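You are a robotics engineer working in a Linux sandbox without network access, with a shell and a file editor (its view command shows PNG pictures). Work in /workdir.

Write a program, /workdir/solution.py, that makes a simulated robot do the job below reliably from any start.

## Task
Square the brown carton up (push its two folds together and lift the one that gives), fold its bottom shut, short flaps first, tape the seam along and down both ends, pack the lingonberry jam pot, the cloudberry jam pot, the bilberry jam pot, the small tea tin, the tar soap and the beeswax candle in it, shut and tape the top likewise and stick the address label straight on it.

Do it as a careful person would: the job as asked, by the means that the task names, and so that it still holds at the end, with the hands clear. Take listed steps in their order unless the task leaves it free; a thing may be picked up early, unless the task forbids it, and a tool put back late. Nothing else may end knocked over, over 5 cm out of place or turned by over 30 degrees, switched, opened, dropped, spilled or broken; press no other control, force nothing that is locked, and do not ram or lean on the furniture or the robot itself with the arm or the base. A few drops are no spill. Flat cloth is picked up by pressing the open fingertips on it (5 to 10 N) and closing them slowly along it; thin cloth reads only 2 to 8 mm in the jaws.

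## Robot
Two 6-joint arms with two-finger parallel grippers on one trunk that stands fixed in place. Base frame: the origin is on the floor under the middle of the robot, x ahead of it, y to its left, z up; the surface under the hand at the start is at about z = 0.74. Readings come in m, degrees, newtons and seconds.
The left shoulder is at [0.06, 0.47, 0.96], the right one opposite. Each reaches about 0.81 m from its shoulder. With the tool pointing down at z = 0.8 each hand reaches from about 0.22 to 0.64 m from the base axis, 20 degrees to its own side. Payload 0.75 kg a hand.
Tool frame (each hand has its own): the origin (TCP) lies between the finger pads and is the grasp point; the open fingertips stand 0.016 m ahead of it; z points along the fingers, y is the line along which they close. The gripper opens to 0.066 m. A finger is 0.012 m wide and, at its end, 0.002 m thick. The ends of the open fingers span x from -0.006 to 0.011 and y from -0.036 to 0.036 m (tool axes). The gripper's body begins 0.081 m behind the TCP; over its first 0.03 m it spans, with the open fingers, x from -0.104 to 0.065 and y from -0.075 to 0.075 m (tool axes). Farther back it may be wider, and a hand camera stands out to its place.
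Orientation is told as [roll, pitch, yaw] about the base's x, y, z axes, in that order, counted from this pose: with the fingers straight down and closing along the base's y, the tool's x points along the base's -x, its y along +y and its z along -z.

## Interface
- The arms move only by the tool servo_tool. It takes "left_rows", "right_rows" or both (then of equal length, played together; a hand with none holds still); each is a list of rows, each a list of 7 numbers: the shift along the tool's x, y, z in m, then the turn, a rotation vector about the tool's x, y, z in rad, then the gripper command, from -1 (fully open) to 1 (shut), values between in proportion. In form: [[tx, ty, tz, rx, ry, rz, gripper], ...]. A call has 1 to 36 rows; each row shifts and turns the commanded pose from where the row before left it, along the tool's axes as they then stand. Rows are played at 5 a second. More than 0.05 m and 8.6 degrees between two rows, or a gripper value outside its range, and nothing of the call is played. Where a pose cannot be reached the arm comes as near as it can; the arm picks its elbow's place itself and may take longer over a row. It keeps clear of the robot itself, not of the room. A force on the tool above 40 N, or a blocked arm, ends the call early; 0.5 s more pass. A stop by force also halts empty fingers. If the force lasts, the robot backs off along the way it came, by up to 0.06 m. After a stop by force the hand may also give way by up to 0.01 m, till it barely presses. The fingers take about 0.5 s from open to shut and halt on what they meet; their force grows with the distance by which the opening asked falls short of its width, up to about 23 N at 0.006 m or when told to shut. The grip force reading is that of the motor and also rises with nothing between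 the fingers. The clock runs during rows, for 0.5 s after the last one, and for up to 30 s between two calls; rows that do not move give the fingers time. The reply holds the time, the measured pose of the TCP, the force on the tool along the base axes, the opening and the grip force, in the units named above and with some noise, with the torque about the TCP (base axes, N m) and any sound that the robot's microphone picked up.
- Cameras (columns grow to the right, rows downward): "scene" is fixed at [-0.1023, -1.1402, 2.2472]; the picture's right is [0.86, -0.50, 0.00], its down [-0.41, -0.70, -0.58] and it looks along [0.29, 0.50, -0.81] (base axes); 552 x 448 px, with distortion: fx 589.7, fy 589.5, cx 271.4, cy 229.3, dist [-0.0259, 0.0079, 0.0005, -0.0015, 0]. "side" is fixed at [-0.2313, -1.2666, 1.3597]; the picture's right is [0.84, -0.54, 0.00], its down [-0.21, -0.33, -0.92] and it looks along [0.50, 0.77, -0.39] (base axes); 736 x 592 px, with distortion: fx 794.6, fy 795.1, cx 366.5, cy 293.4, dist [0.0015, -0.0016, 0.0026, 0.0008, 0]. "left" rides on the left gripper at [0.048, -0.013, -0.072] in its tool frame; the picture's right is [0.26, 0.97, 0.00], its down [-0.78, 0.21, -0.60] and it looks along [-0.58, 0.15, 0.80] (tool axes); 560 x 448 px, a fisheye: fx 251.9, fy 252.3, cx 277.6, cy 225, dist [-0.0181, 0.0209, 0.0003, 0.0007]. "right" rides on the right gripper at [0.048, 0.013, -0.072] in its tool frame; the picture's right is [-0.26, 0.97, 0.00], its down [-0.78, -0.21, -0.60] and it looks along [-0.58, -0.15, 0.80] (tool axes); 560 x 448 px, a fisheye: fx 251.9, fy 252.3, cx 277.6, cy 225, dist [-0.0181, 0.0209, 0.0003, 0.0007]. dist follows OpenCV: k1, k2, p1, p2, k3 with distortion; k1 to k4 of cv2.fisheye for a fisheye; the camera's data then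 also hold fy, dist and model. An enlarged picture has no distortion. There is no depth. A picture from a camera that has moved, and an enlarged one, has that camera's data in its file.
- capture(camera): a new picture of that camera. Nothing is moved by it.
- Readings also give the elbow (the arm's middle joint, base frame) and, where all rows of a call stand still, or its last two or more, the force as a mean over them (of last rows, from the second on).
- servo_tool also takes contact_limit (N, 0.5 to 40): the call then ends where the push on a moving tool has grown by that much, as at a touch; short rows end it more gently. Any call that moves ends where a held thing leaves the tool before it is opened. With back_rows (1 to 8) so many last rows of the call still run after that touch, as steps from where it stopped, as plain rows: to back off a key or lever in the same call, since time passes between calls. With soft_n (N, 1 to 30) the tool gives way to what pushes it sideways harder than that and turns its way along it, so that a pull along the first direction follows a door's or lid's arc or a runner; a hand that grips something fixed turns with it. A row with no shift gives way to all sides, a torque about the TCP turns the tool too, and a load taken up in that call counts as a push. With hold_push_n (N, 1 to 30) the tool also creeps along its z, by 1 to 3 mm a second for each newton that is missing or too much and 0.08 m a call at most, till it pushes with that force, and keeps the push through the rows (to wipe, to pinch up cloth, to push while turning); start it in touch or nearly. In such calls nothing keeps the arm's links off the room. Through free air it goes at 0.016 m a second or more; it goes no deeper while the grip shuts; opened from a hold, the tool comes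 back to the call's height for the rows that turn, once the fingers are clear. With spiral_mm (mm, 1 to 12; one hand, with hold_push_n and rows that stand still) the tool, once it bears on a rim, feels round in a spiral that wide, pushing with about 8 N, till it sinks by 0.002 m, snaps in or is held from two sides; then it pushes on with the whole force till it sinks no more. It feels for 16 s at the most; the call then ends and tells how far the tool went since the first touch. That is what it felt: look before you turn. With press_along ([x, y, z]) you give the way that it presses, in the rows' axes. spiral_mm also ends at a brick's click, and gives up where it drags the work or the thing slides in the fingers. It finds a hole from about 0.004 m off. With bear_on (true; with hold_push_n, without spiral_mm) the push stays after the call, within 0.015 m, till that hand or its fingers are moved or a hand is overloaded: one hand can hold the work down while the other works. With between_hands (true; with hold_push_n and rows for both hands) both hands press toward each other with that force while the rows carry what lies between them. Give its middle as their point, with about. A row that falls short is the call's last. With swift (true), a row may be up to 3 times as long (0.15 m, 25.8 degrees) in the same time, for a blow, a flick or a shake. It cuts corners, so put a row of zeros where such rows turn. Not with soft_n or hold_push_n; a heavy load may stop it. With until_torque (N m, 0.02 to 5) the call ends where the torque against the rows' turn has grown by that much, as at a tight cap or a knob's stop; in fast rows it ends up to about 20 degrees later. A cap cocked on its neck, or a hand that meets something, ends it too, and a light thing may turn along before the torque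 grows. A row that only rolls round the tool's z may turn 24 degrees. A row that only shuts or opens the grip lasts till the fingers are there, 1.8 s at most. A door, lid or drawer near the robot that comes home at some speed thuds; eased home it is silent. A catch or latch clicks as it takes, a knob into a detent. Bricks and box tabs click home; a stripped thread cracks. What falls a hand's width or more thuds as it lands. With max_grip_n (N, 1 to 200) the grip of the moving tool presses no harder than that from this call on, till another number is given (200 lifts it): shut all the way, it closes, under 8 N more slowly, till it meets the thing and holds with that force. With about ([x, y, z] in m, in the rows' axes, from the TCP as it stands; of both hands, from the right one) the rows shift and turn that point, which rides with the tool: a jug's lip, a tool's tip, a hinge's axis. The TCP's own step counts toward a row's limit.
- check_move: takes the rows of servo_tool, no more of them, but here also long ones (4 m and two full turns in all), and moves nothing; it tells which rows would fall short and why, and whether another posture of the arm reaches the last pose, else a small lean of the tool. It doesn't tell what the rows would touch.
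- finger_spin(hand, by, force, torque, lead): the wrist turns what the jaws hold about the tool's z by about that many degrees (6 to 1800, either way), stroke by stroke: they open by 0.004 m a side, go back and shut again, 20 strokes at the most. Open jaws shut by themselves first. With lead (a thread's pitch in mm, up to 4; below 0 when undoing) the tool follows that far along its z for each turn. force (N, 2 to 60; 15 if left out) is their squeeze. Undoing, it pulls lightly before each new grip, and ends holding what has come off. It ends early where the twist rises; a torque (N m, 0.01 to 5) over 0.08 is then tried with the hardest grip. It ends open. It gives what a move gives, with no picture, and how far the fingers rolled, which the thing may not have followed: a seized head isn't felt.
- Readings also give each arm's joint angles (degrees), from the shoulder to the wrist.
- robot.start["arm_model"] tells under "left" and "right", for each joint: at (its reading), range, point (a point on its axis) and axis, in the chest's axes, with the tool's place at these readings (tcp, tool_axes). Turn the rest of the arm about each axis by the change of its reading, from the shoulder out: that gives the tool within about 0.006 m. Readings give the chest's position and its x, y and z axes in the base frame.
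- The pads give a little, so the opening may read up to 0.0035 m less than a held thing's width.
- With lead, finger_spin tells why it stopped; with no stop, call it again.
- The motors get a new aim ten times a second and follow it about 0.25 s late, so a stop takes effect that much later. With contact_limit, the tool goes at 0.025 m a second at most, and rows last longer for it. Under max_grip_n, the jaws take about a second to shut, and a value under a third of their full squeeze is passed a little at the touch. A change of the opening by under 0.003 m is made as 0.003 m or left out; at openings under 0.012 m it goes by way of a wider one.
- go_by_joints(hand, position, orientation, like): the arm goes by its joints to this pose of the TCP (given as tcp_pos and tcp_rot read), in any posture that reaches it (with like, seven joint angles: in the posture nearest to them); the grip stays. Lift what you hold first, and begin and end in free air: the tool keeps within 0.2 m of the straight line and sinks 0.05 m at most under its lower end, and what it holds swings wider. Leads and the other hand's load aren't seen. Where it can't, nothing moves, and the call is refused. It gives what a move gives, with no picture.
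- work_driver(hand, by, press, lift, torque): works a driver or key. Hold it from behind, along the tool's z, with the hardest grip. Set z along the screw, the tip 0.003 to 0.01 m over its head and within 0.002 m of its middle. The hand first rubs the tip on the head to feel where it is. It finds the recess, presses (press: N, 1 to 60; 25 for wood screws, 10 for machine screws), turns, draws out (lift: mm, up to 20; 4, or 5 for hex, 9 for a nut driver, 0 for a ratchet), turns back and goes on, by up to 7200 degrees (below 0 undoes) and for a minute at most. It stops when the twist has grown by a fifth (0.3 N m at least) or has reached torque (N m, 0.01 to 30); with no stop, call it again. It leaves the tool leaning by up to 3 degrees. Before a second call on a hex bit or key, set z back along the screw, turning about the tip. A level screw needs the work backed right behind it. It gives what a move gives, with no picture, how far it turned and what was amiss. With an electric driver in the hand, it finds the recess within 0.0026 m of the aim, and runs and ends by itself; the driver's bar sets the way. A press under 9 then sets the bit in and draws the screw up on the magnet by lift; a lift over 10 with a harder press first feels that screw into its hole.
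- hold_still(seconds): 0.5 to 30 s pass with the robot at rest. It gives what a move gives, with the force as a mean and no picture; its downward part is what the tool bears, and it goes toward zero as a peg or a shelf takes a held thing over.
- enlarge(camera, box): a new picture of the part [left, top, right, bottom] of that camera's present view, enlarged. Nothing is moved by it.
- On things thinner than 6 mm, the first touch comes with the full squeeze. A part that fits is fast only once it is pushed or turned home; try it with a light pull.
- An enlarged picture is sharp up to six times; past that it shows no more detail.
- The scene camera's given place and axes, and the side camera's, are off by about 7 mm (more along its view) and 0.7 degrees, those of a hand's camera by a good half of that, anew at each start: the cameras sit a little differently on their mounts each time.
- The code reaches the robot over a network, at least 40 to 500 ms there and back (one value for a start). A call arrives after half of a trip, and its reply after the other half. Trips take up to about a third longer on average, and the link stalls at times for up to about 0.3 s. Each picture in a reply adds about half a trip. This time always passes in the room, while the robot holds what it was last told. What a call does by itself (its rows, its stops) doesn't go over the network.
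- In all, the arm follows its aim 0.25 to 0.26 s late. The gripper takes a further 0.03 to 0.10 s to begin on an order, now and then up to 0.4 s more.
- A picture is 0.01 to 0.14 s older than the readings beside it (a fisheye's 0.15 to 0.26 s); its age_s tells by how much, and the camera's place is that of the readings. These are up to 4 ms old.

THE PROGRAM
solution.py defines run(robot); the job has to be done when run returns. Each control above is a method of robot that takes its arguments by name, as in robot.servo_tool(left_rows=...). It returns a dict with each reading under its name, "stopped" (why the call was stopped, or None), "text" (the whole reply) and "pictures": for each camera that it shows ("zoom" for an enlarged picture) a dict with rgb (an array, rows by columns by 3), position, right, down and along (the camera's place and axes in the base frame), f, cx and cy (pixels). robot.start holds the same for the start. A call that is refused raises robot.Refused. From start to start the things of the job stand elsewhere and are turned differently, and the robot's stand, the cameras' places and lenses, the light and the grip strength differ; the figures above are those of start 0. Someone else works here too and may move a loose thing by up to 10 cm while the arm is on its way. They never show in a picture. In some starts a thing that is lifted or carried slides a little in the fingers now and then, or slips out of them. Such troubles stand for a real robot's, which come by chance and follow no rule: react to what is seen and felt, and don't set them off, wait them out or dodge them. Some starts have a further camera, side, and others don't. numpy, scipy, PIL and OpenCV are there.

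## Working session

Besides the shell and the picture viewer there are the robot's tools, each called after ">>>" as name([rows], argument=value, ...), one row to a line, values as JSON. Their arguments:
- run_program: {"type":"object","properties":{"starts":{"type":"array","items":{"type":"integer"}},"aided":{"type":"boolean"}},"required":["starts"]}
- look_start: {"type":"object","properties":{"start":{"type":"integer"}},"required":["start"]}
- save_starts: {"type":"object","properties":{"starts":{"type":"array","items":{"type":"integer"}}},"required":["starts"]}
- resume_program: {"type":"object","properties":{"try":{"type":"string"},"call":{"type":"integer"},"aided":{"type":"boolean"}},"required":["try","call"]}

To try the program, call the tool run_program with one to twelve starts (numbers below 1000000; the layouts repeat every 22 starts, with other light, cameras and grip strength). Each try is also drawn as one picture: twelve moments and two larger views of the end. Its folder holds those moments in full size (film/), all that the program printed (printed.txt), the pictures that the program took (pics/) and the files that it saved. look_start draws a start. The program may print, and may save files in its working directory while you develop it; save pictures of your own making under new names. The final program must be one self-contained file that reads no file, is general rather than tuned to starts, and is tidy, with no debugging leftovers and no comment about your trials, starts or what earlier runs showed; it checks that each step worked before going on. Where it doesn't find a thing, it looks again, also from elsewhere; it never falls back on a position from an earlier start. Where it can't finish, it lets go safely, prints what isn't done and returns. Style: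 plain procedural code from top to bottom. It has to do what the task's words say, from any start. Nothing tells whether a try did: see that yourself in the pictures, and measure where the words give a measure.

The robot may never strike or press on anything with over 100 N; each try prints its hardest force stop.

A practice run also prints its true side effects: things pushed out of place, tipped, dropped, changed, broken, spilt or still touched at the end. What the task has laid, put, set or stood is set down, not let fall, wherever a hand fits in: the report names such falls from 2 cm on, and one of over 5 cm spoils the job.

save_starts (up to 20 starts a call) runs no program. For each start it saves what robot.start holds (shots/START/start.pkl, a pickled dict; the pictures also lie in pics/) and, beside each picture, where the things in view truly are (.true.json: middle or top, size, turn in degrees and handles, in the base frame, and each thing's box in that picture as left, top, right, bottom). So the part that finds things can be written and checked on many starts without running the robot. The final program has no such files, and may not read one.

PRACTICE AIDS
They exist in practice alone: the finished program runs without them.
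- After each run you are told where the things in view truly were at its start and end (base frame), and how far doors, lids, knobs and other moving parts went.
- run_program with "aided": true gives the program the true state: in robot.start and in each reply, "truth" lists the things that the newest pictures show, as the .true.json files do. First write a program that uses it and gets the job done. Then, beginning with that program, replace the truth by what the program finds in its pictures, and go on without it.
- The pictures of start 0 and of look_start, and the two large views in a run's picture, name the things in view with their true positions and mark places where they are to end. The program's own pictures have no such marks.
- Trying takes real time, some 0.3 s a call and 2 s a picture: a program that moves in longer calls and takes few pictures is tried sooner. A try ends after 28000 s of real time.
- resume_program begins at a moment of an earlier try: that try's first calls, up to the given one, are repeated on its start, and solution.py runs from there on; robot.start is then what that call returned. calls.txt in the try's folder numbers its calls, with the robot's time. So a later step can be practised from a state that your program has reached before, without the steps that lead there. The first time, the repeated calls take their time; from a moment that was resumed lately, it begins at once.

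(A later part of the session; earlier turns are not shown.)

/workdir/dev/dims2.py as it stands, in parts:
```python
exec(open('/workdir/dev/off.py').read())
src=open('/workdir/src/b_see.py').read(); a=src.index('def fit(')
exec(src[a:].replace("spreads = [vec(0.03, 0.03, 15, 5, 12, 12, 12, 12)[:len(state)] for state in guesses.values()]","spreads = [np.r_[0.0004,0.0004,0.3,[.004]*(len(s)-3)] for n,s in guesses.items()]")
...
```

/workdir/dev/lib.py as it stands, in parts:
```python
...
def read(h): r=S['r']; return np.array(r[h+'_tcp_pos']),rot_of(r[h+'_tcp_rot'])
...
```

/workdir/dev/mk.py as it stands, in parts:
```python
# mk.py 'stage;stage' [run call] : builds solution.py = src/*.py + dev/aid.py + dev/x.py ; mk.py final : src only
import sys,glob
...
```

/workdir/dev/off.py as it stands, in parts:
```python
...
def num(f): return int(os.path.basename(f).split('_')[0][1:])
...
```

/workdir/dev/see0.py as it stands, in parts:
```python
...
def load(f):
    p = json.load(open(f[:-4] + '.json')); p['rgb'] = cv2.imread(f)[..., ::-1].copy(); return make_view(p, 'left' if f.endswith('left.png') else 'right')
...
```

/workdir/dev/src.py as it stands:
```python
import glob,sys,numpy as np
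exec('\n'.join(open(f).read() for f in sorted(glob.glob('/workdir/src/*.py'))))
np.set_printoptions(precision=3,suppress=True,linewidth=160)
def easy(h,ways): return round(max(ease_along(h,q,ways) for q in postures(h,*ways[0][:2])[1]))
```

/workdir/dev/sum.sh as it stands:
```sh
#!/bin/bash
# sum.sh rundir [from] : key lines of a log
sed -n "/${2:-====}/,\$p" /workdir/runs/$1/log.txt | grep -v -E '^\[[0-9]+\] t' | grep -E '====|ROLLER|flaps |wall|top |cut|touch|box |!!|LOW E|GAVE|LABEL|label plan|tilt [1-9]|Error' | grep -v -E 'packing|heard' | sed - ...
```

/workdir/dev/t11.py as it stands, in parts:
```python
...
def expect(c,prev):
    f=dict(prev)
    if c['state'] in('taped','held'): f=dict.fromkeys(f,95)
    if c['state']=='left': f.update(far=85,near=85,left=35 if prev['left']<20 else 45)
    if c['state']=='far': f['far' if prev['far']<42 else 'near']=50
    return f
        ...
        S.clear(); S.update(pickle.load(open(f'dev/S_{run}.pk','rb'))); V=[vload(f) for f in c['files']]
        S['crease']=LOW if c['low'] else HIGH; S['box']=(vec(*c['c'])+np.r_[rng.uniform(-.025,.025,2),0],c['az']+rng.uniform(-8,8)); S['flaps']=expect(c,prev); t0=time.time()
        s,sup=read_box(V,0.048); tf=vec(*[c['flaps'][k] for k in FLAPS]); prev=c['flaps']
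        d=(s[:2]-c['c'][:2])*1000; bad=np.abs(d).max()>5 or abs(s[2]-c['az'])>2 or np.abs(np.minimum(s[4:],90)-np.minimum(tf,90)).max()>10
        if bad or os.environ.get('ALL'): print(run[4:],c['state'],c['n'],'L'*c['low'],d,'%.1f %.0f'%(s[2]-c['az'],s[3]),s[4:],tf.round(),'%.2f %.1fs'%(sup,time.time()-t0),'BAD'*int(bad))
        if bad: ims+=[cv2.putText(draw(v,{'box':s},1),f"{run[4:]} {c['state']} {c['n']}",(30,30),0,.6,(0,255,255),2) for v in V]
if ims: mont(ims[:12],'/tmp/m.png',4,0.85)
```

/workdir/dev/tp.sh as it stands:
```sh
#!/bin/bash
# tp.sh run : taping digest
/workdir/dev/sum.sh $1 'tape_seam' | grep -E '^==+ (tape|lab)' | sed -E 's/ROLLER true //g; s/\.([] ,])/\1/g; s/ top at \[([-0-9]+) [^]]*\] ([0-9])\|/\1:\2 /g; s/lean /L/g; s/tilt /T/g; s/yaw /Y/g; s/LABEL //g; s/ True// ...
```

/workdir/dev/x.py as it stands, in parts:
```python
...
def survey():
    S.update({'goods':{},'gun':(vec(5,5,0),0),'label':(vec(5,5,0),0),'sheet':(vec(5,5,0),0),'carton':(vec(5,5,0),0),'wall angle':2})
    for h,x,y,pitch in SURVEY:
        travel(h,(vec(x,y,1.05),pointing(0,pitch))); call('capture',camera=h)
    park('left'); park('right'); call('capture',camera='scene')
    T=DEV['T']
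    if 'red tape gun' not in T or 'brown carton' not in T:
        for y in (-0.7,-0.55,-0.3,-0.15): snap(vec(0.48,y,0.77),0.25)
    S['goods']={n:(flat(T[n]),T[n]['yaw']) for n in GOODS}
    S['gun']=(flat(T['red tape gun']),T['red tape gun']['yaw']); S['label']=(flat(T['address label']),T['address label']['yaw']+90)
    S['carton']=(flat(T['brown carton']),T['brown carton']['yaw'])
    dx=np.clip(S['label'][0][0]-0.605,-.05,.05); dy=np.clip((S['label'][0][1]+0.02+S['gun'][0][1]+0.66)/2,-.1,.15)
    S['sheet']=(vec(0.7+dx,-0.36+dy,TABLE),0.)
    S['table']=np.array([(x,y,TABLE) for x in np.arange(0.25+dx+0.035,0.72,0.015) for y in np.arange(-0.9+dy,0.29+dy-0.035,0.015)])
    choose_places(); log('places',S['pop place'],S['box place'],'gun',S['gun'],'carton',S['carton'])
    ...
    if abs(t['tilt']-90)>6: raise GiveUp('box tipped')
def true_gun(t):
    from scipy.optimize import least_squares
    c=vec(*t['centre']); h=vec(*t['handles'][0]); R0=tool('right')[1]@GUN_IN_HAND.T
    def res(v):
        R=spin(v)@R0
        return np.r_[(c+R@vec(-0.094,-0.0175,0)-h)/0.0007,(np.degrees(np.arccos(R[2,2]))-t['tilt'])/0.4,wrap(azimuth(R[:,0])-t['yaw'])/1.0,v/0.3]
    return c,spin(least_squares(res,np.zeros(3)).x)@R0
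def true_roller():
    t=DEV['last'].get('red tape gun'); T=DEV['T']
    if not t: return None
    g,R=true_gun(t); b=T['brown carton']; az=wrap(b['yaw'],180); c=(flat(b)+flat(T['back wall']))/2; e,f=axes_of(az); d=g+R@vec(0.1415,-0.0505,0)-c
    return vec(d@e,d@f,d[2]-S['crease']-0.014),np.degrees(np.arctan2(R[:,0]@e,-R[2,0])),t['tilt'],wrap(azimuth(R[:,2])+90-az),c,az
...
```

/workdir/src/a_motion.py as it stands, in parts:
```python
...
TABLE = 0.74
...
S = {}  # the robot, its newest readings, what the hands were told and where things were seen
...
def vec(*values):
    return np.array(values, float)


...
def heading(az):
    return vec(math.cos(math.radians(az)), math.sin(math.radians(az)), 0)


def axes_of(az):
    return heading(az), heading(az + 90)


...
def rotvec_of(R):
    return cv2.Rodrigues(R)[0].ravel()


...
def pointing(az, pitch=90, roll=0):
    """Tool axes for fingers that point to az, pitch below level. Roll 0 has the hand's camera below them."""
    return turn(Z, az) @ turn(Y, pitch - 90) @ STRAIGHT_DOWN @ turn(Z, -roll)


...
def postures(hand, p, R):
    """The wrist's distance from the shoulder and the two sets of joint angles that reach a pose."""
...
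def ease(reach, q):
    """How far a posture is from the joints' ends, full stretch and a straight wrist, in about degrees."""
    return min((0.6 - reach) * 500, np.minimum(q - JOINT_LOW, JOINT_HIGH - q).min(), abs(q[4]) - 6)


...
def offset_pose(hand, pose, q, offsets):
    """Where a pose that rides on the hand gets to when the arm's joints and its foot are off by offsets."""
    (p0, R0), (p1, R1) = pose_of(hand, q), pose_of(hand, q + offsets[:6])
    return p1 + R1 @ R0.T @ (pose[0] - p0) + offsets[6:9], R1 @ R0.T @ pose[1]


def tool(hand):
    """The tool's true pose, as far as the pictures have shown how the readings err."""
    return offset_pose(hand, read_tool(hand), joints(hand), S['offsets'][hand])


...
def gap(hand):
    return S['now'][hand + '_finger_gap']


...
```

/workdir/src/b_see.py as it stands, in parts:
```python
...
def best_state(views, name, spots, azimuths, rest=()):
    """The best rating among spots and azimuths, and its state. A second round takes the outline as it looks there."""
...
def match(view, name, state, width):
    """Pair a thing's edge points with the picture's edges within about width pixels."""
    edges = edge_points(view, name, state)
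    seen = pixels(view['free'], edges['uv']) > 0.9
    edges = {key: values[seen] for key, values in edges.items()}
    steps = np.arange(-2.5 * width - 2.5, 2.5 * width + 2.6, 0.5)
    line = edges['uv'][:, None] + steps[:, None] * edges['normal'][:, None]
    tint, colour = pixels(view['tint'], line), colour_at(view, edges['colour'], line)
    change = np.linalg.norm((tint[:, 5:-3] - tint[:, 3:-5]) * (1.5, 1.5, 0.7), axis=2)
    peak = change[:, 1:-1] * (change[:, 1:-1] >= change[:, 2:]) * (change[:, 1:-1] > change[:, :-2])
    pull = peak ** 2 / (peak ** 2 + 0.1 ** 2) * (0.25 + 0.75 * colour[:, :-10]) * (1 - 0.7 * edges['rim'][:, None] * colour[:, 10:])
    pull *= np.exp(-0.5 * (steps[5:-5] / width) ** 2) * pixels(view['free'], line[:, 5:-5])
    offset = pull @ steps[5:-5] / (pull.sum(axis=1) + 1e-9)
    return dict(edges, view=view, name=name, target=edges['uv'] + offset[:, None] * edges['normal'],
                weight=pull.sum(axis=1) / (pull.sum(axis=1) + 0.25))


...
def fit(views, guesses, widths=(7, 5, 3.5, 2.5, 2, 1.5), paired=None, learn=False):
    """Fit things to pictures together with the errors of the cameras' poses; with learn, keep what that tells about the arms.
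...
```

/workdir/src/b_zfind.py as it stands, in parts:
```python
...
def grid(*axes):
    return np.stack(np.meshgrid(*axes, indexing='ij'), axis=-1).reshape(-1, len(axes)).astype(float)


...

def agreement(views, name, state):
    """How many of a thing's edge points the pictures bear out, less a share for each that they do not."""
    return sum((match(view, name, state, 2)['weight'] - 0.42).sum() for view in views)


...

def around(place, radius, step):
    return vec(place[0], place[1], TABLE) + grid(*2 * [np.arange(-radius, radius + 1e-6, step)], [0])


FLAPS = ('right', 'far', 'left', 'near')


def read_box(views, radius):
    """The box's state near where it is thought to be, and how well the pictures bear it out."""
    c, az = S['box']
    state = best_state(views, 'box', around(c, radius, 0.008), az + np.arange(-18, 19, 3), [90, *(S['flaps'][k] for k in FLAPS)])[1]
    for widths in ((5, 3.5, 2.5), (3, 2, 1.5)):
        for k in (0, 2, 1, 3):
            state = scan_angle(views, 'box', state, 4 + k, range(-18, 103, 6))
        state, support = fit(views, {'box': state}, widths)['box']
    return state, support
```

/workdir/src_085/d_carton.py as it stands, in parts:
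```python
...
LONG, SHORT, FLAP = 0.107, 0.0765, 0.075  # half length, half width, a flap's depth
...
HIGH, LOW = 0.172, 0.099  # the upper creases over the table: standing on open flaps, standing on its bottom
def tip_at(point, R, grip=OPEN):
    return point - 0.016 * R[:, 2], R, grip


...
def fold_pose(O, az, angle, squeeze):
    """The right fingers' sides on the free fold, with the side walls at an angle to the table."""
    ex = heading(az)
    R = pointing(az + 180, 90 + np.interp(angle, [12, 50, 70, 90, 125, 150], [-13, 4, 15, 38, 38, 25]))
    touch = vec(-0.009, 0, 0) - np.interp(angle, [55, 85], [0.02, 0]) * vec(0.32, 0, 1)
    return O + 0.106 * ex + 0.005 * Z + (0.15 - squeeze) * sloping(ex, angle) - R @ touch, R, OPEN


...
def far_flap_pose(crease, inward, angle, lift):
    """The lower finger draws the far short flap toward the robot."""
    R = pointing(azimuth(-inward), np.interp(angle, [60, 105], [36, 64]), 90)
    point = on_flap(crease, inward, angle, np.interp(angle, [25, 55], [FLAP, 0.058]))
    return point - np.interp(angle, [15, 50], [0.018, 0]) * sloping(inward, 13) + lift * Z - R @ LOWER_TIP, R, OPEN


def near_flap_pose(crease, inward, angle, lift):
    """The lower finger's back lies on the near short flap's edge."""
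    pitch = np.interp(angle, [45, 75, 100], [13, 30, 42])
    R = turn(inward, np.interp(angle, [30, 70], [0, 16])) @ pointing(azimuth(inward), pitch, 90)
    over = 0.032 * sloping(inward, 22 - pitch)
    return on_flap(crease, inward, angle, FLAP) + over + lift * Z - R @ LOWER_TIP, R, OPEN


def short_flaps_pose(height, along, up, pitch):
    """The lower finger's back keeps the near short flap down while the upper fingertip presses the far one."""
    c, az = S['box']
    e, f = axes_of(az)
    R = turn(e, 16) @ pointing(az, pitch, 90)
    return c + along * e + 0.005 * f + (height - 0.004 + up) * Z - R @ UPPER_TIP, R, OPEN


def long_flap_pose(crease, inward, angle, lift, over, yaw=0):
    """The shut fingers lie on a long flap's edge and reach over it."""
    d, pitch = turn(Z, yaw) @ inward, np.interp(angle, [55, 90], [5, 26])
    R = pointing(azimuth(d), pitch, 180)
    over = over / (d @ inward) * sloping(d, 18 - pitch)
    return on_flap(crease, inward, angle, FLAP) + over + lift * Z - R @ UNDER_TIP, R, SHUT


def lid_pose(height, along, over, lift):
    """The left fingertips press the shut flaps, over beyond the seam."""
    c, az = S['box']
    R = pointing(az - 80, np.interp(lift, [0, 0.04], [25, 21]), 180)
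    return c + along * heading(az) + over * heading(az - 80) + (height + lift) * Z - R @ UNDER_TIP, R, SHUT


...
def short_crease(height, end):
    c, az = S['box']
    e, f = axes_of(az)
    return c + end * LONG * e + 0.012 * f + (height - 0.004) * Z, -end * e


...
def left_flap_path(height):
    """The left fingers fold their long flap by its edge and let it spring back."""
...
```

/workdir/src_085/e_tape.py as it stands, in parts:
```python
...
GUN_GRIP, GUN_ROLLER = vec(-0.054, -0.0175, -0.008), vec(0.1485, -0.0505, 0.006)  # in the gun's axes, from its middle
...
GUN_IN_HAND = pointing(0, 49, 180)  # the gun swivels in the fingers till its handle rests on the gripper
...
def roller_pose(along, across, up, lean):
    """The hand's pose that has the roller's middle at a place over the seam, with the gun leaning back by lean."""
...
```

View /tmp/m.png

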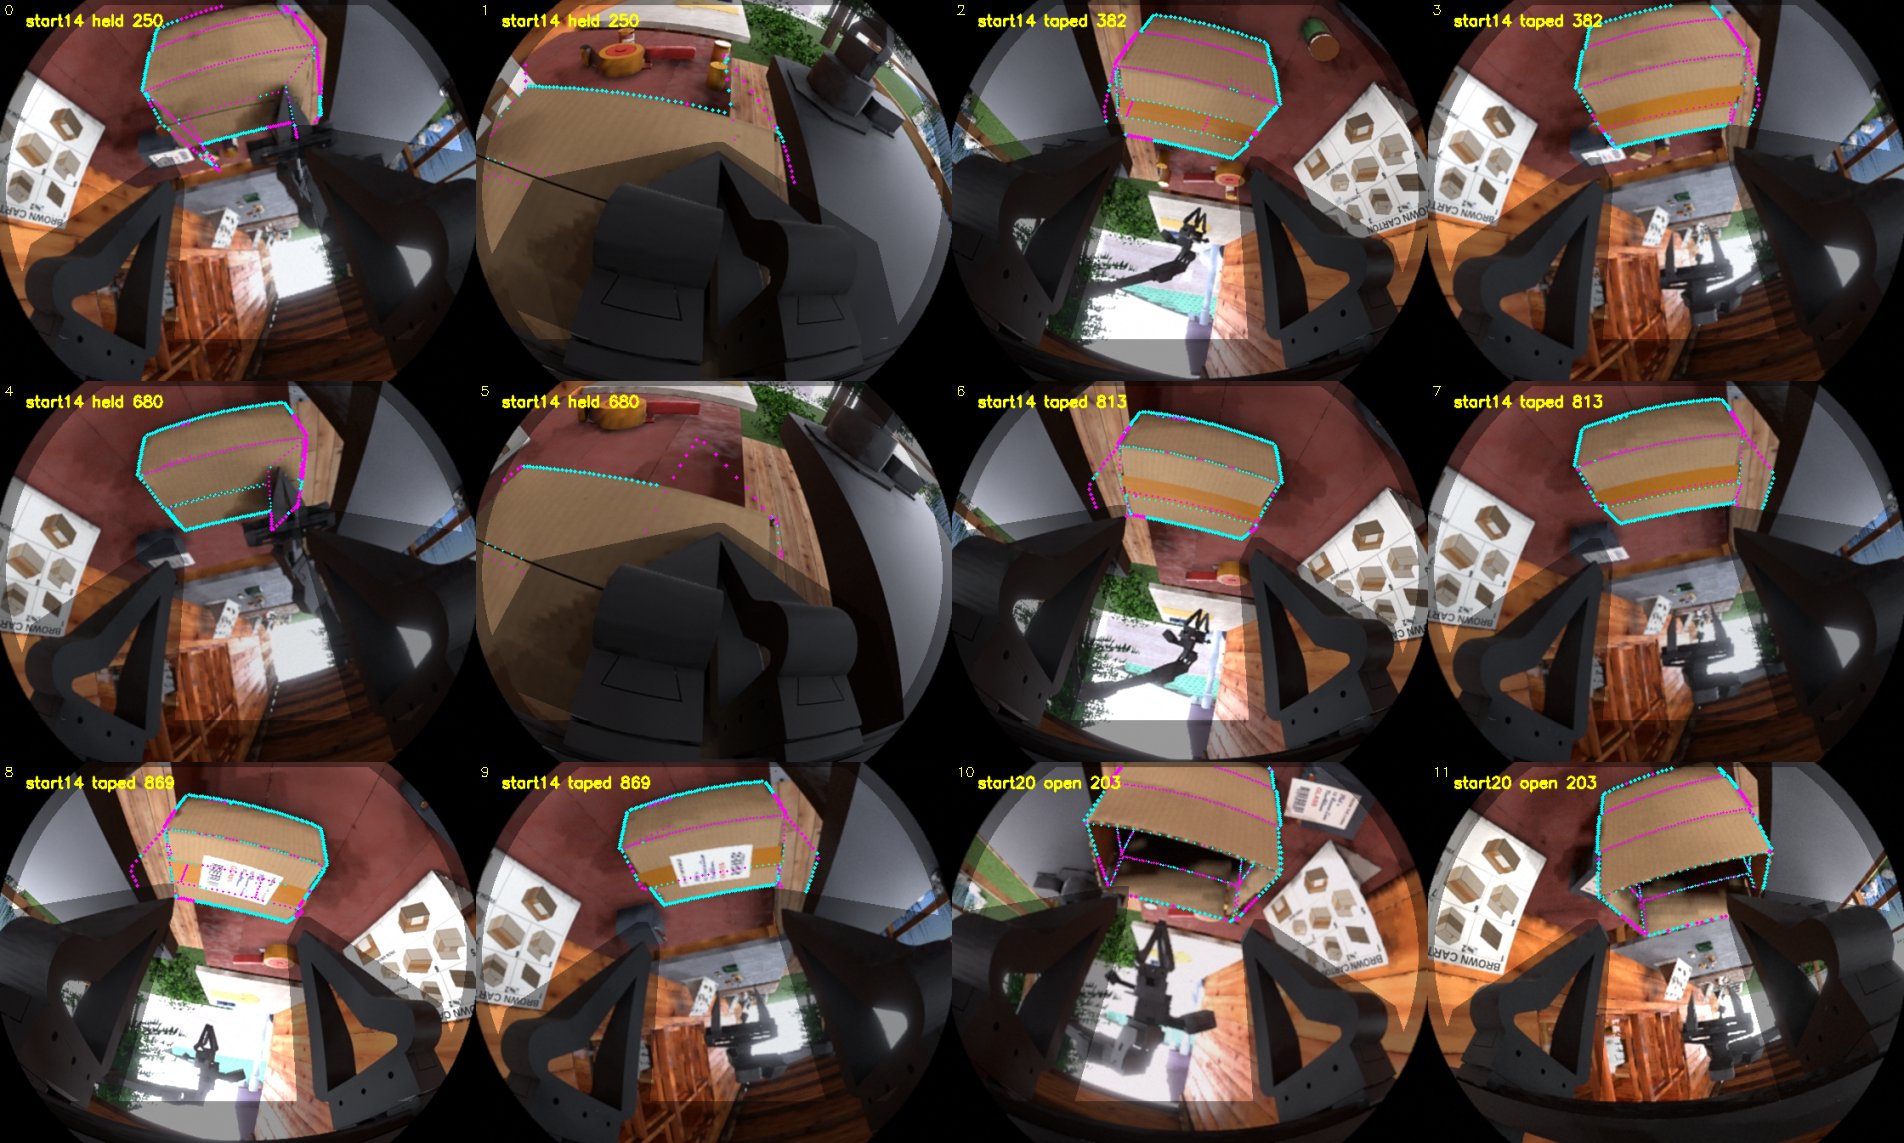

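```bash
cd /workdir && dev/tp.sh 085_start14; echo; dev/tp.sh 085_start8
```

```text
==== tape_seam 250 t443| [152 26 -20] L11 T95 Y5 r[143 4 -19]| [124 20 -19] L14 T94 Y6 r[107  -19]| [121 -35 -16] L15 T95 Y4 r[100 -57 -15]| [149 -28 -10] L10 T96 Y4 r[139 -49 -8]|wall 1 False 8 0| [153 45 -22] L10 T95 Y3 r[143 23 -20]| [124 35 -14] L16 T93 Y6 r[98 18 -12]| [123 5 -11] L17 T95 Y4 r[92 -19 -9]|wall 1 8 .016|wall at -.015 -.018| [81 13 13] L13 T96 Y4 r[71 -9 17]| top found 0 [71 -9 17]| [80 11 13] L12 T96 Y3 r[70 -10 17]|65:0 53:1 40:1 28:1 13:0  [23 - 12] L13 T94 Y6 r[13 -19 17]|2:1 -11:1 -24:0 -36:1 -48:1 -59:0 -71:1 -80:1 -91:0 -102:1 -118:0 -140:0  [-127 -2 ] L11 T93 Y5 r[-140 -24 6]| [-135 25 -7] L64 T90 Y7 r[-144 -1 -16]| [-121 20 -25] L58 T94 Y2 r[-116 1 -15]| [-120 13 -27] L57 T95 Y1 r[-115 -5 -16]|wall -1 61 0|cut 16 False
== tape_seam 680 t1220| [149 19 -19] L10 T94 Y4 r[142 4 -20]| [120 15 -18] L15 T93 Y7 r[101 1 -18]| [122 -38 -14] L17 T94 Y6 r[96 -54 -15]| [148 -29 -9] L9 T95 Y5 r[138 -43 -9]|wall 1 False 8 0| [155 38 -19] L11 T94 Y2 r[143 22 -17]| [119 33 -13] L17 T93 Y5 r[89 18 -12]| [121 12 -10] L18 T94 Y5 r[90 -5 -9]|wall 1 8 .016|wall at -.016 -.005| [81 19 11] L13 T94 Y4 r[73 8 15]| top found 2 [74 2 15]| [83 10 12] L13 T96 Y4 r[74 -6 15]|69:0 57:1 42:0 29:1 15:1  [24 -4 11] L13 T94 Y4 r[15 -20 15]|2:1 -10:0 -21:1 -33:1 -46:0 -58:1 -71:1 -83:0 -93:1 -106:1 -125:0 -135:0  [-125 -10 -8] L11 T93 Y3 r[-135 -24 1]| [-131 20 -7] L64 T90 Y7 r[-143  -14]| [-122 14 -30] L57 T93 Y2 r[-120 2 -18]|wall -1 61 0|cut 16 False
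== lab 806 t1438| box taped [.384 -.123] -6.0 {90, 90, 90, 90}|label plan ('left', (30, 0, 90))| [.398, -.124, .891] -93.0 41 [.854, .928]| [.394, -.121, .875] -97.0 40 [.84, .911]| [.394, -.123, .888] -96.0 41 [.85, .925]| [.386, -.121, .853] -100.0 12 [.839, .866]| [.383, -.122, .84] -100.0 0 [.839, .84]| [.383, -.122, .84] -100.0 0 [.839, .84]| box taped [.384 -.123] -6.0 {90, 90, 90, 90}| [.383, -.122, .84] -100.0 0 [.839, .84]

==== tape_seam 316 t443| [133 24 -16] L5 T97 Y-0 r[144 4 -19]| [122 28 -16] L8 T98 Y-4 r[124 3 -18]| [120 -28 -13] L8 T99 Y-4 r[115 -55 -15]| [146 -21 -5] L8 T100 Y-3 r[141 -50 -8]|wall 1 False 8 0| [148 48 -6] L8 T99 Y-3 r[145 21 -8]| [122 42 -11] L13 T98 Y-2 r[104 18 -11]| [120 11 -8] L14 T98 Y-1 r[101 -14 -9]|wall 1 8 .016|wall at -.005 -.014| [94 17 14] L12 T98 Y-2 r[83 -5 13]| top found 3 [83 -15 13]| [94 8 14] L13 T101 Y-2 r[82 -22 13]|78:1 66:0 53:1 40:1 26:1 14:0  [22 -4 14] L12 T99 Y-1 r[14 -33 14]|2:1 -12:1 -25:1 -38:0 -48:1 -61:1 -73:1 -85:0 -96:1 -116:0 -126:0  [-126 -8 -7] L10 T96 Y-2 r[-126 -39 -2]| [-139 -10 -40] L59 T92 Y3 r[-144 -17 -16]| [-122 -16 -60] L51 T96 Y-4 r[-108 -14 -19]| [-125 -72 -57] L50 T96 Y-3 r[-104 -74 -15]| [-149 -80 -45] L55 T94 Y-4 r[-134 -79 -5]|wall -1 False 61 0| [-156 -1 -67] L53 T95 Y-4 r[-143 -2 -28]| [-121  -77] L49 T96 Y-5 r[-99 2 -33]| [-128 -74 -79] L47 T98 Y-16 r[-84 -66 -26]| [-157 -91 -47] L58 T94 Y-14 r[-133 -78 -11]|wall -1 False 61 .016| [-164 -11 -37] L55 T94 Y-12 r[-142 -2 -]| [-123 -9 -43] L52 T96 Y-12 r[-101 2 -7]|wall -1 61 .0
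== tape_seam 808 t1140| [146 37 -8] L7 T100 Y-1 r[144 4 -20]| [120 33 -7] L10 T100 Y-2 r[113  -18]| [121 10 -4] L11 T100 Y-1 r[112 -24 -15]|wall 1 8 0|wall at .004 -.024| [98 18 17] L10 T101 Y-3 r[94 -17 6]| top found 1 [93 -18 2]| [96 8 13] L10 T101 Y-1 r[94 -24 2]|89:0 76:1 65:0 52:1 39:1 25:1 13:1  [13 2 13] L9 T100 Y-4 r[13 -34 4]| top at [ -34 4] 0|-12:1 -24:1 -35:0 -48:1 -60:1 -72:1 -83:0 -103:1 -113:0 -123:0  [-127 -5 -5] L8 T98 Y-1 r[-123 -39 -11]| [-146 -11 -32] L58 T92 Y3 r[-143 -16 -15]| [-120 -7 -48] L54 T94 Y3 r[-115 -14 -20]|wall -1 61 0|cut 16 False
== lab 904 t1284| box taped [.382 -.121] -6.0 {90, 90, 90, 90}|label plan ('left', (30, 35, 90))| [.396, -.126, .89] -97.0 42 [.854, .926]| [.395, -.122, .885] -96.0 43 [.848, .922]| [.386, -.123, .849] -96.0 0 [.839, .859]| [.383, -.12, .84] -95.0 0 [.839, .84]| [.383, -.12, .84] -95.0 0 [.84, .84]| box taped [.382 -.12] -6.0 {90, 90, 90, 90}| [.383, -.12, .84] -95.0 0 [.84, .84]
```

```bash
cd /workdir && python3 - <<'EOF'
p='src/b_zfind.py'; s=open(p).read()
s=s[:s.index('def agreement(')]+'''def around(place, radius, step):
    return vec(place[0], place[1], TABLE) + grid(*2 * [np.arange(-radius, radius + 1e-6, step)], [0])


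def flap_angle(views, state, k):
    """The angle at which the pictures best bear out a flap's free edges. One that is not seen to stand is shut."""
    def evidence(angle):
        matches = [match(view, 'box', np.r_[state[:4 + k], angle, state[5 + k:]], 2) for view in views]
        return sum((m['weight'][(m['first'] > 12 * k + 4) & (m['first'] < 12 * k + 8)] - 0.48).sum() for m in matches)

    best, angle = max((evidence(angle), angle) for angle in range(-18, 80, 5))
    return angle if best > 1 else 90


FLAPS = ('right', 'far', 'left', 'near')


def read_box(views):
    """The box's state, searched round where it is thought to be, and how well the pictures bear it out."""
    c, az = S['box']
    state = best_state(views, 'box', around(c, 0.12, 0.01), az + np.arange(-20, 21, 4), [90, *(S['flaps'][k] for k in FLAPS)])[1]
    state = fit(views, {'box': state}, (7, 5, 3.5))['box'][0]
    for _ in range(2):
        for k in (0, 2, 1, 3):
            state[4 + k] = flap_angle(views, state, k)
        state, support = fit(views, {'box': state}, (3, 2, 1.5))['box']
    return state, support
'''
open(p,'w').write(s)
p='src/b_see.py'; s=open(p).read()
s=s.replace("(1 - 0.7 * edges['rim']","(1 - 0.55 * edges['rim']")
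open(p,'w').write(s)
p='dev/t11.py'; s=open(p).read()
s=s.replace("read_box(V,0.048)","read_box(V[:1] if c['state'] in ('left','held') and os.environ.get('ONE') else V)").replace("rng.uniform(-.025,.025,2)","rng.uniform(-.08,.08,2)").replace("dict.fromkeys(f,95)","dict.fromkeys(f,90)").replace("np.abs(d).max()>5 or abs(s[2]-c['az'])>2 or np.abs(np.minimum(s[4:],90)-np.minimum(tf,90)).max()>10","np.abs(d).max()>7.5 or abs(s[2]-c['az'])>2.5 or np.abs(np.minimum(s[4:],78)-np.minimum(tf,78)).max()>10").replace("'/tmp/m.png'","'/tmp/m%s.png'%os.environ.get('ONE','')")
open(p,'w').write(s)
EOF
R="085_start14 085_start20 085_start8 084_start11 084_start13 084_start9"; ONE=1 python3 dev/t11.py $R | grep -E 'left|held' > /tmp/o1 & python3 dev/t11.py $R; wait; echo ONE; cat /tmp/o1
```

```text
start14 open 184  [ 1. -6.] 2.3 85 [92. -1.  1.  3.] [ 1.  0.  0. -0.] 0.67 1.1s BAD
start14 far 194  [ 2. -0.] 0.7 87 [ 6. 58. -4. 97.] [ 1. 58.  0. -0.] 0.76 0.6s BAD
start14 far 205  [2. 2.] 1.2 87 [ 5. 58. -3. 94.] [ 1. 57.  0. 56.] 0.76 0.6s BAD
start14 far 625 L [5. 3.] -0.2 92 [ 5. 89. -9.  3.] [ 1. 57. -1.  0.] 0.85 0.6s BAD
start14 far 635 L [3. 3.] -0.2 92 [ 5. 88. -8. 88.] [ 1. 57. -1. 56.] 0.79 0.6s BAD
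start20 open 219  [-5.  0.] 0.9 92 [ 2. 91.  1.  2.] [-1.  0. -0.  1.] 0.73 1.2s BAD
start20 open 235  [-3.  2.] 2.5 90 [89. 89. 86.  3.] [-1.  0. -0.  1.] 0.41 1.2s BAD
start20 open 299  [-9. -4.] -0.5 90 [91. 95.  1. 94.] [-1. 54.  1. 70.] 0.56 1.1s BAD
start20 left 316  [-2. -0.] 0.6 91 [ 3. 95.  4. 94.] [-1. 54.  6. 79.] 0.83 1.0s BAD
start20 open 328  [-0. -1.] -0.2 92 [ 3. 90.  0. 93.] [-1. 54.  1. 72.] 0.66 1.1s BAD
start8 open 249  [ 8. -0.] -1.0 89 [1. 2. 2. 2.] [-1.  1. -0.  1.] 0.83 1.2s BAD
start8 far 259  [ -4. -13.] -0.9 87 [ 16.  91. -16.   7.] [-1. 57. -0.  1.] 0.68 0.6s BAD
start8 far 270  [ 2. -4.] -0.9 87 [ 6. 49. -7.  9.] [-2. 50. -0. 58.] 0.77 0.6s BAD
start8 far 763 L [4. 3.] -0.9 93 [ 1. 92. -4. 63.] [-2. 55. -1. 57.] 0.71 0.5s BAD
start8 taped 911 L [9. 2.] -0.3 92 [87. 90. 77. 90.] [90. 90. 90. 90.] 0.80 1.1s BAD
start11 open 200  [10.  0.] 0.6 88 [-0.  1.  0.  1.] [-1.  0.  0.  2.] 0.85 1.2s BAD
start11 far 222  [-11. -22.] -0.3 85 [47. 90. 89. 86.] [-1. 52.  0. 56.] 0.45 0.5s BAD
start11 left 246  [ -5. -23.] 0.2 84 [13. 90. 87. 92.] [-1. 88. 45. 84.] 0.54 1.0s BAD
start11 held 267  [-22. -28.] 4.1 94 [91. 92. 92. 91.] [90. 90. 89. 90.] 0.30 1.1s BAD
start11 open 426 L [10.  2.] 0.9 91 [2. 2. 1. 2.] [ 1.  0. -1.  0.] 0.74 1.1s BAD
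start11 far 642 L [ 3. -0.] 0.3 92 [ 2. 89. -5.  2.] [-1. 55. -1.  0.] 0.89 0.6s BAD
start11 far 652 L [ -6. -25.] 2.0 87 [91. 96. -9. 92.] [-1. 51. -1. 55.] 0.40 0.6s BAD
start11 held 697 L [ -5. -12.] 0.5 92 [88. 89. 89. 90.] [90. 90. 89. 90.] 0.50 1.1s BAD
start13 far 252  [-1. -8.] 1.6 85 [11. 57. -6. 93.] [ 0. 56.  0. 56.] 0.76 0.6s BAD
start13 held 297  [ -5. -12.] 5.5 84 [87. 90. 89. 89.] [90. 90. 89. 90.] 0.55 1.1s BAD
start13 taped 862 L [-1. -1.] -1.1 93 [88. 89. 78.  2.] [90. 90. 90. 90.] 0.88 1.1s BAD
start9 far 227  [ 4. -4.] -0.9 87 [ 4. 56. -3. 93.] [ 1. 54.  0. 55.] 0.88 0.6s BAD
start9 held 273  [-8. -6.] -1.3 93 [88. 86. 91. 92.] [90. 90. 90. 90.] 0.42 1.1s BAD
ONE
start8 left 288  [ 7. 23.] -11.3 98 [90. 92. 91. 89.] [-1. 88. 30. 80.] 0.38 0.5s BAD
start8 held 316  [ -7. -22.] -1.3 85 [64. 89. 84. 87.] [90. 90. 90. 90.] 0.37 0.5s BAD
start11 left 239  [ -5. -16.] 2.7 83 [91. 86. 75. 92.] [-1. 88. 35. 82.] 0.41 0.5s BAD
start11 held 267  [-24. -29.] 4.0 94 [88. 87. 90. 90.] [90. 90. 89. 90.] 0.32 0.5s BAD
start11 left 676 L [ -7. -25.] 1.0 88 [11. 94. 42.  6.] [-1. 84. 45. 89.] 0.55 0.5s BAD
start13 left 276  [-1. -8.] 0.4 85 [ 8. 91. 42. 96.] [-1. 88. 45. 84.] 0.73 0.6s BAD
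start13 held 297  [ -3. -20.] -0.0 87 [68. 92. 77. 22.] [90. 90. 89. 90.] 0.41 0.6s BAD
start13 left 704 L [-0.  2.] -0.6 92 [ 1. 88. 35. -6.] [-1. 82. 36. 88.] 0.90 0.6s BAD
start9 held 273  [  0. -11.] 1.2 88 [86. 92. 90. 32.] [90. 90. 90. 90.] 0.58 0.6s BAD
start9 left 682 L [3. 2.] -0.2 92 [-0. 87. 27.  1.] [-1. 80. 30. 88.] 0.96 0.5s BAD
start9 left 689 L [4. 1.] -0.7 92 [ 0. 85. 42.  2.] [-1. 84. 43. 88.] 0.96 0.5s BAD
start9 held 711 L [ 6. -2.] -0.2 91 [87. 90. 88.  1.] [90. 90. 90. 90.] 0.91 0.5s BAD
```

```bash
cd /workdir && grep -h '!!' runs/0[678]*/log.txt | sed -E 's/^\[[0-9]+\] //; s/[-0-9.]+/N/g' | cut -c1-150 | sort | uniq -c | sort -rn | head -24; grep -l -i -E 'slip|left the|lost' runs/*/log.txt | tr '\n' ' '
```

```text
    152 !! ['heard: rip']
     29 !! ['stopped in row N (right hand): the force on the tool passed its limit at N N (the readings are from after the stop); the commanded pose is now th
     25 !! ['heard: snap']
     18 !! ['stopped in row N (right hand): the held thing left the tool; the commanded pose is now the measured one']
     18 !! ["right hand out of reach, approached as far as the arm can: row N (row N: the arm would meet the robot's body; short by N m and N degrees)"]
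     10 !! ['right hand out of reach, approached as far as the arm can: row N (row N: joint N at its end (N is at the shoulder); short by N m and N degrees)']
      8 !! ["right hand out of reach, approached as far as the arm can: row N (row N: the arm can't take that pose from this posture; short by N m and N degr"
      7 !! ['left hand out of reach, approached as far as the arm can: row N (row N: joint N at its end (N is at the shoulder); short by N m and N degrees)']
      5 !! ['stopped in row N (right hand): the arm was blocked (hand on something outside); the commanded pose is now the measured one']
      3 !! ['stopped in row N (left hand): the held thing left the tool; the commanded pose is now the measured one']
      3 !! ['stopped in row N (left hand): the arm was blocked; the commanded pose is now the measured one']
      3 !! ['heard: rip, rip']
      2 !! ['the right wrist leant on something, up to N N']
      2 !! ['right hand out of reach, approached as far as the arm can: row N (row N: the arm is stretched; short by N m and N degrees)']
      2 !! ['left hand out of reach, approached as far as the arm can: row N (row N: the arm is stretched; short by N m and N degrees)']
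      2 !! ['heard: thud, thud']
      2 !! ['heard: rip, snap']
      2 !! ['heard: rip, rip, rip']
      1 !! ['the right upper arm leant on something, up to N N', 'stopped (right hand): the force on the tool passed its limit at N N (the readings are from a
      1 !! ['stopped in row N (right hand): the arm was blocked; the commanded pose is now the measured one']
      1 !! ['stopped in row N (left hand): the force on the tool passed its limit at N N (the readings are from after the stop); the commanded pose is now the
      1 !! ['heard: thud, thud, thud']
      1 !! ["right hand out of reach, approached as far as the arm can: row N (row N: the arm would meet the robot's body; short by N m and N degrees)", 'the 
      1 !! ["right hand out of reach, approached as far as the arm can: row N (row N: the arm can't take that pose from this posture; short by N m and N degre
```

```bash
cd /workdir && for r in 079_start14 081_start14 083_start14 084_start13 084_start14 085_start14 076_start8 076_start2; do echo == $r; grep -A3 'left the tool' runs/$r/log.txt | sed -E 's/ +/ /g; s/ j \[.*//; s/ e \[.*gap/ gap/; s/; the commanded.*//; s/stopped in row//' | cut -c1-130 | head -9; done; grep -h -E '^ +(ling|clou|bilb|small|tar|bees).*tilt [1-9]' runs/08*/log.txt | head
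```

```text
== 079_start14
[67] !! [' 7 (right hand): the held thing left the tool
[67] t119 lift_good:439 r p [0.463 0.011 0.883] gap 0
[68] t121 shift_good:458 r p [0.463 0.01 0.882] gap 66
[69] t122 back_off:429 r p [ 0.448 -0.007 0.957] gap 66
== 081_start14
[435] !! [' 4 (right hand): the held thing left the tool
[435] t802 pack_good:548 r p [ 0.352 -0.018 0.914] gap 0
[436] t803 pack_good:557 r p [ 0.352 -0.018 0.914] gap 66
 @438 fb=90 ft=5 lb=90 lt=0 L=88 rt=1 R=88 [0.365, -0.174, 0.79] 1.0 90
== 083_start14
[571] !! [' 4 (right hand): the held thing left the tool
[571] t1010 lift_good:453 r p [ 0.291 -0.529 0.831] gap 0
[572] t1012 pack_good:559 r p [ 0.291 -0.529 0.831] gap 66
 @574 bb=90 bt=-1 K=92 lb=90 lt=0 L=88 [0.356, -0.175, 0.79] 4.0 90
== 084_start13
[26] !! [' 7 (left hand): the held thing left the tool
[26] t35 lift_good:459 l p [0.388 0.059 0.898] gap 0
[27] t38 shift_good:478 l p [0.388 0.059 0.898] gap 66
[28] t39 back_off:447 l p [0.378 0.061 0.976] gap 66
== 084_start14
[540] !! [' 4 (right hand): the held thing left the tool
[540] t976 lift_good:459 r p [ 0.29 -0.528 0.829] gap 0
[541] t977 pack_good:565 r p [ 0.29 -0.528 0.829] gap 66
 @543 bb=90 bt=-1 K=93 lb=90 lt=0 L=87 [0.358, -0.173, 0.79] 3.0 90
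== 085_start14
[486] !! [' 4 (right hand): the held thing left the tool
[486] t870 pack_good:556 r p [ 0.352 -0.021 0.92 ] gap 0
[487] t871 pack_good:565 r p [ 0.352 -0.022 0.92 ] gap 66
 @489 fb=90 ft=-0 lb=90 lt=0 L=88 rt=1 R=88 [0.372, -0.169, 0.79] -2.0 90
== 076_start8
[27] !! [' 7 (right hand): the held thing left the tool
[27] t29 shift_good:445 r p [ 0.353 -0.155 0.878] gap 0
[28] t31 shift_good:449 r p [ 0.353 -0.154 0.878] gap 66
[29] t32 back_off:420 r p [ 0.352 -0.156 0.957] gap 66
== 076_start2
[78] !! [' 7 (right hand): the held thing left the tool
[78] t134 lift_good:430 r p [ 0.34 -0.118 0.888] gap 0
[79] t136 shift_good:449 r p [ 0.34 -0.118 0.888] gap 66
[80] t137 back_off:420 r p [ 0.341 -0.118 0.967] gap 66
--
[102] !! [' 3 (right hand): the held thing left the tool
[102] t182 lift_good:430 r p [ 0.279 -0.142 0.824] gap 0
[103] t184 shift_good:449 r p [ 0.279 -0.143 0.824] gap 66
[104] t185 back_off:420 r p [ 0.278 -0.145 0.905] gap 66
   small tea tin [0.394, 0.016, 0.765] -49.0 tilt 89 True
   small tea tin [0.394, 0.016, 0.765] -49.0 tilt 89 True
   small tea tin [0.416, 0.009, 0.765] -23.0 tilt 89 True
   small tea tin [0.42, 0.01, 0.765] -24.0 tilt 89 True
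   small tea tin [0.431, 0.008, 0.765] 139.0 tilt 89 True
   small tea tin [0.445, 0.003, 0.765] 152.0 tilt 89 True
```

```bash
cd /workdir && cat > /tmp/a.py <<'EOF'
exec(open('/workdir/dev/off.py').read())
np.set_printoptions(precision=0)
runs=['084_start9','084_start11','084_start13','085_start14','085_start8','085_start20']; out={}
for run in runs:
    S.clear(); S.update(pickle.load(open(f'dev/S_{run}.pk','rb'))); S['box']=(vec(.38,-.115,TABLE),-5.); S['crease']=HIGH
    O,az=vec(.4,-.18,TABLE),-87; ex=heading(az); c,baz=S['box']; e,f=axes_of(baz)
    P={'pop left':('left',tip_at(O-.122*ex,pointing(az,55,90))),'pop right':('right',tip_at(O+.26*ex,pointing(az+180,77))),'fold90':('right',fold_pose(O,az,90,0)),
       'pinch':('right',(O+.16*Z-.052*heading(az+90),pointing(az+90,13,90))),'farflap':('right',far_flap_pose(*short_crease(HIGH,1),60,0)),'nearflap':('right',near_flap_pose(*short_crease(HIGH,-1),60,0)),
       'T':('right',short_flaps_pose(HIGH,.062,-.004,56)),'leftflap':('left',left_flap_path(HIGH)[4]),'lid':('left',lid_pose(HIGH,0,0,0)),'rightflap':('right',long_flap_pose(c-SHORT*f+HIGH*Z,f,50,0,.025)),
       'far':('right',roller_pose(LONG+.02,0,-.02,10)),'top':('right',roller_pose(0,0,.014,10)),'near':('right',roller_pose(-LONG-.02,0,-.016,61))}
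    for k,(h,pose) in P.items():
        reach,qs=postures(h,*pose[:2]); q=max(qs,key=lambda q:ease(reach,q)); p,R=offset_pose(h,pose,q,S['offsets'][h])
        if k in('far','top','near'): p=p+(R-pose[1])@GUN_IN_HAND.T@(GUN_ROLLER-GUN_GRIP)
        out.setdefault(k,[]).append((p-pose[0])*1000)
for k,v in out.items(): print('%-10s'%k,np.mean(v,0),'|',*[x.round().astype(int) for x in v])
EOF
python3 /tmp/a.py
```

```text
pop left   [-1.  2. -3.] | [-6  2 -5] [ 1  4 -9] [-4 -1  0] [-6  0 -7] [ 7  5 -3] [2 2 4]
pop right  [-1. -0. -1.] | [-3  2 -4] [ 1  1 -1] [-2  1 -1] [ 0  1 -1] [ 2 -4  0] [-2 -3  0]
fold90     [ 2.  1. -1.] | [10  5  4] [ 3 -4  0] [4 2 2] [ 3 -2  0] [-5  0 -9] [-2  8 -3]
pinch      [-1.  4. -2.] | [-5 24  1] [ 8 -4  2] [-3 11  1] [5 0 1] [  2 -17 -10] [-14   8  -8]
farflap    [ 1.  4. -0.] | [ 2 15  7] [ 7 -6 -2] [0 7 3] [ 5 -2 -1] [  0  -5 -11] [-10  14   1]
nearflap   [-0.  4. -1.] | [-1 20  7] [ 8 -5  0] [-2  9  4] [ 5 -1  0] [  1  -9 -13] [-13  13  -3]
T          [ 0.  3. -0.] | [ 2 13  3] [ 7 -6 -3] [-1  6  1] [ 4 -3 -2] [ 0 -4 -5] [-11  13   4]
leftflap   [-1. -1. -3.] | [-7 -3 -6] [ 0 -4 -9] [-7 -3  0] [-11  -8  -6] [11  4 -2] [8 8 6]
lid        [-1. -1. -3.] | [-7 -1 -5] [ 0 -3 -8] [-6 -3  0] [-10  -7  -4] [10  4 -3] [6 7 3]
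rightflap  [-1.  1. -5.] | [-15  10 -13] [ 4 -1  1] [-8  5 -5] [ 1  1 -1] [ 17 -10  -1] [ -7   0 -10]
far        [ 8. -2. -2.] | [ 22 -12  -8] [-1 -4 -3] [ 6 -5 -5] [13 -5 -4] [3 8 5] [3 5 3]
top        [ 8. -1. -1.] | [ 25 -10  -6] [ 0 -4 -4] [ 8 -4 -3] [13 -6 -4] [ 0 11  5] [3 8 5]
near       [0. 5. 3.] | [ 4 28 24] [12 -5  0] [ 0 12 11] [15 -3 12] [ -4 -14 -20] [-25  15  -9]
```

```bash
cd /workdir && cat > dev/gunfit.py <<'EOF'
exec(open('/workdir/dev/off.py').read())
np.set_printoptions(precision=0)
x=open('dev/x.py').read(); exec(x[x.index('def true_gun'):x.index('def true_roller')])
for run in sys.argv[1:]:
    S.clear(); f=f'dev/S_{run}.pk'
    S.update(pickle.load(open(f,'rb')) if os.path.exists(f) else pickle.load(open(sorted(glob.glob(f'runs/{run}/state_*.pk'))[0],'rb'))[0]); rows=[]; last=-99
    for f in sorted(glob.glob(f'runs/{run}/p*_tape_seam_*.json'),key=num):
        p=json.load(open(f)); S['now']=p['now']; t=[t for t in p['truth'] or [] if t['name']=='red tape gun']
        if not t or gap('right')>.04 or not t[0].get('handles'): continue
        g,G=true_gun(t[0]); P,R=tool('right'); G0=R@GUN_IN_HAND.T
        roller=g+G@vec(0.1415,-0.0505,0); read=P+G0@(GUN_ROLLER-GUN_GRIP)
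        if num(f)-last>60: print('\n',run,end=': '); k=0
        last=num(f); k+=1
        if k in(1,5,9) or num(f)%1==0 and np.degrees(np.arctan2(G[0,0],-G[2,0]))>45 and k<99 and not (k:=100)==0: print('L%.0f'%np.degrees(np.arctan2(G[0,0],-G[2,0])),(G0.T@(roller-read)*1000).round().astype(int),np.degrees(rotvec_of(G0.T@G)).round().astype(int),end=' ')
EOF
python3 dev/gunfit.py 084_start9 084_start11 084_start13 085_start14 085_start8
```

```text
 084_start9: L16 [ -5  -5 -25] [0 6 0] L16 [ -4   2 -23] [-1  5  2] L17 [ -4  -4 -13] [-1  4  1] L67 [-10  -5  -2] [-1  1 -1] 
 084_start9: L15 [ -4  -5 -24] [-2  6  0] L14 [ -3   0 -28] [0 6 2] L17 [ -2  -1 -16] [-1  4  1] L54 [-4 -1 -6] [-1  2  0] 
 084_start11: L9 [ -5  -4 -25] [-2  7  0] L11 [ -2   5 -25] [-1  6  3] L10 [ -4  -3 -22] [1 5 0] L64 [ -6   1 -19] [0 5 0] 
 084_start11: L10 [  1  -6 -35] [ 1  9 -1] L10 [  4   1 -34] [-2  9  1] L8 [  3  -5 -31] [-1  8  0] L62 [  0   1 -33] [0 9 0] 
 084_start13: L14 [ -2   1 -24] [-1  7  1] L14 [ -1   7 -21] [-1  6  3] L20 [  3  18 -17] [-1  4  6] L67 [-2 -2 -1] [-1  0  1] 
 084_start13: L12 [  3  -3 -17] [1 5 0] L13 [  4   7 -16] [-1  5  3] L13 [  4   2 -12] [1 3 1] L64 [ 3 -3 -8] [-1  3  0] 
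 085_start14: L11 [ -4  -3 -25] [0 6 0] L10 [ -3  -1 -25] [1 6 0] L13 [ -1  -3 -24] [2 6 0] L64 [ -4  -5 -25] [-1  6 -1] 
 085_start14: L11 [ -6  -2 -19] [0 5 0] L11 [ -3   0 -20] [1 5 1] L14 [ -1  -2 -20] [0 6 0] L64 [  1  -6 -20] [ 0  6 -1] 
 085_start8: L6 [  1 -13 -10] [-2  4 -2] L9 [  4   0 -16] [0 6 2] L15 [  7   9 -19] [1 6 4] L59 [  6   0 -18] [1 7 1] 
 085_start8: L8 [ -6  -3 -27] [-1  7  0] L11 [ -5  -3 -26] [-2  7  1] L58 [ -5  -2 -26] [0 7 0] 
```

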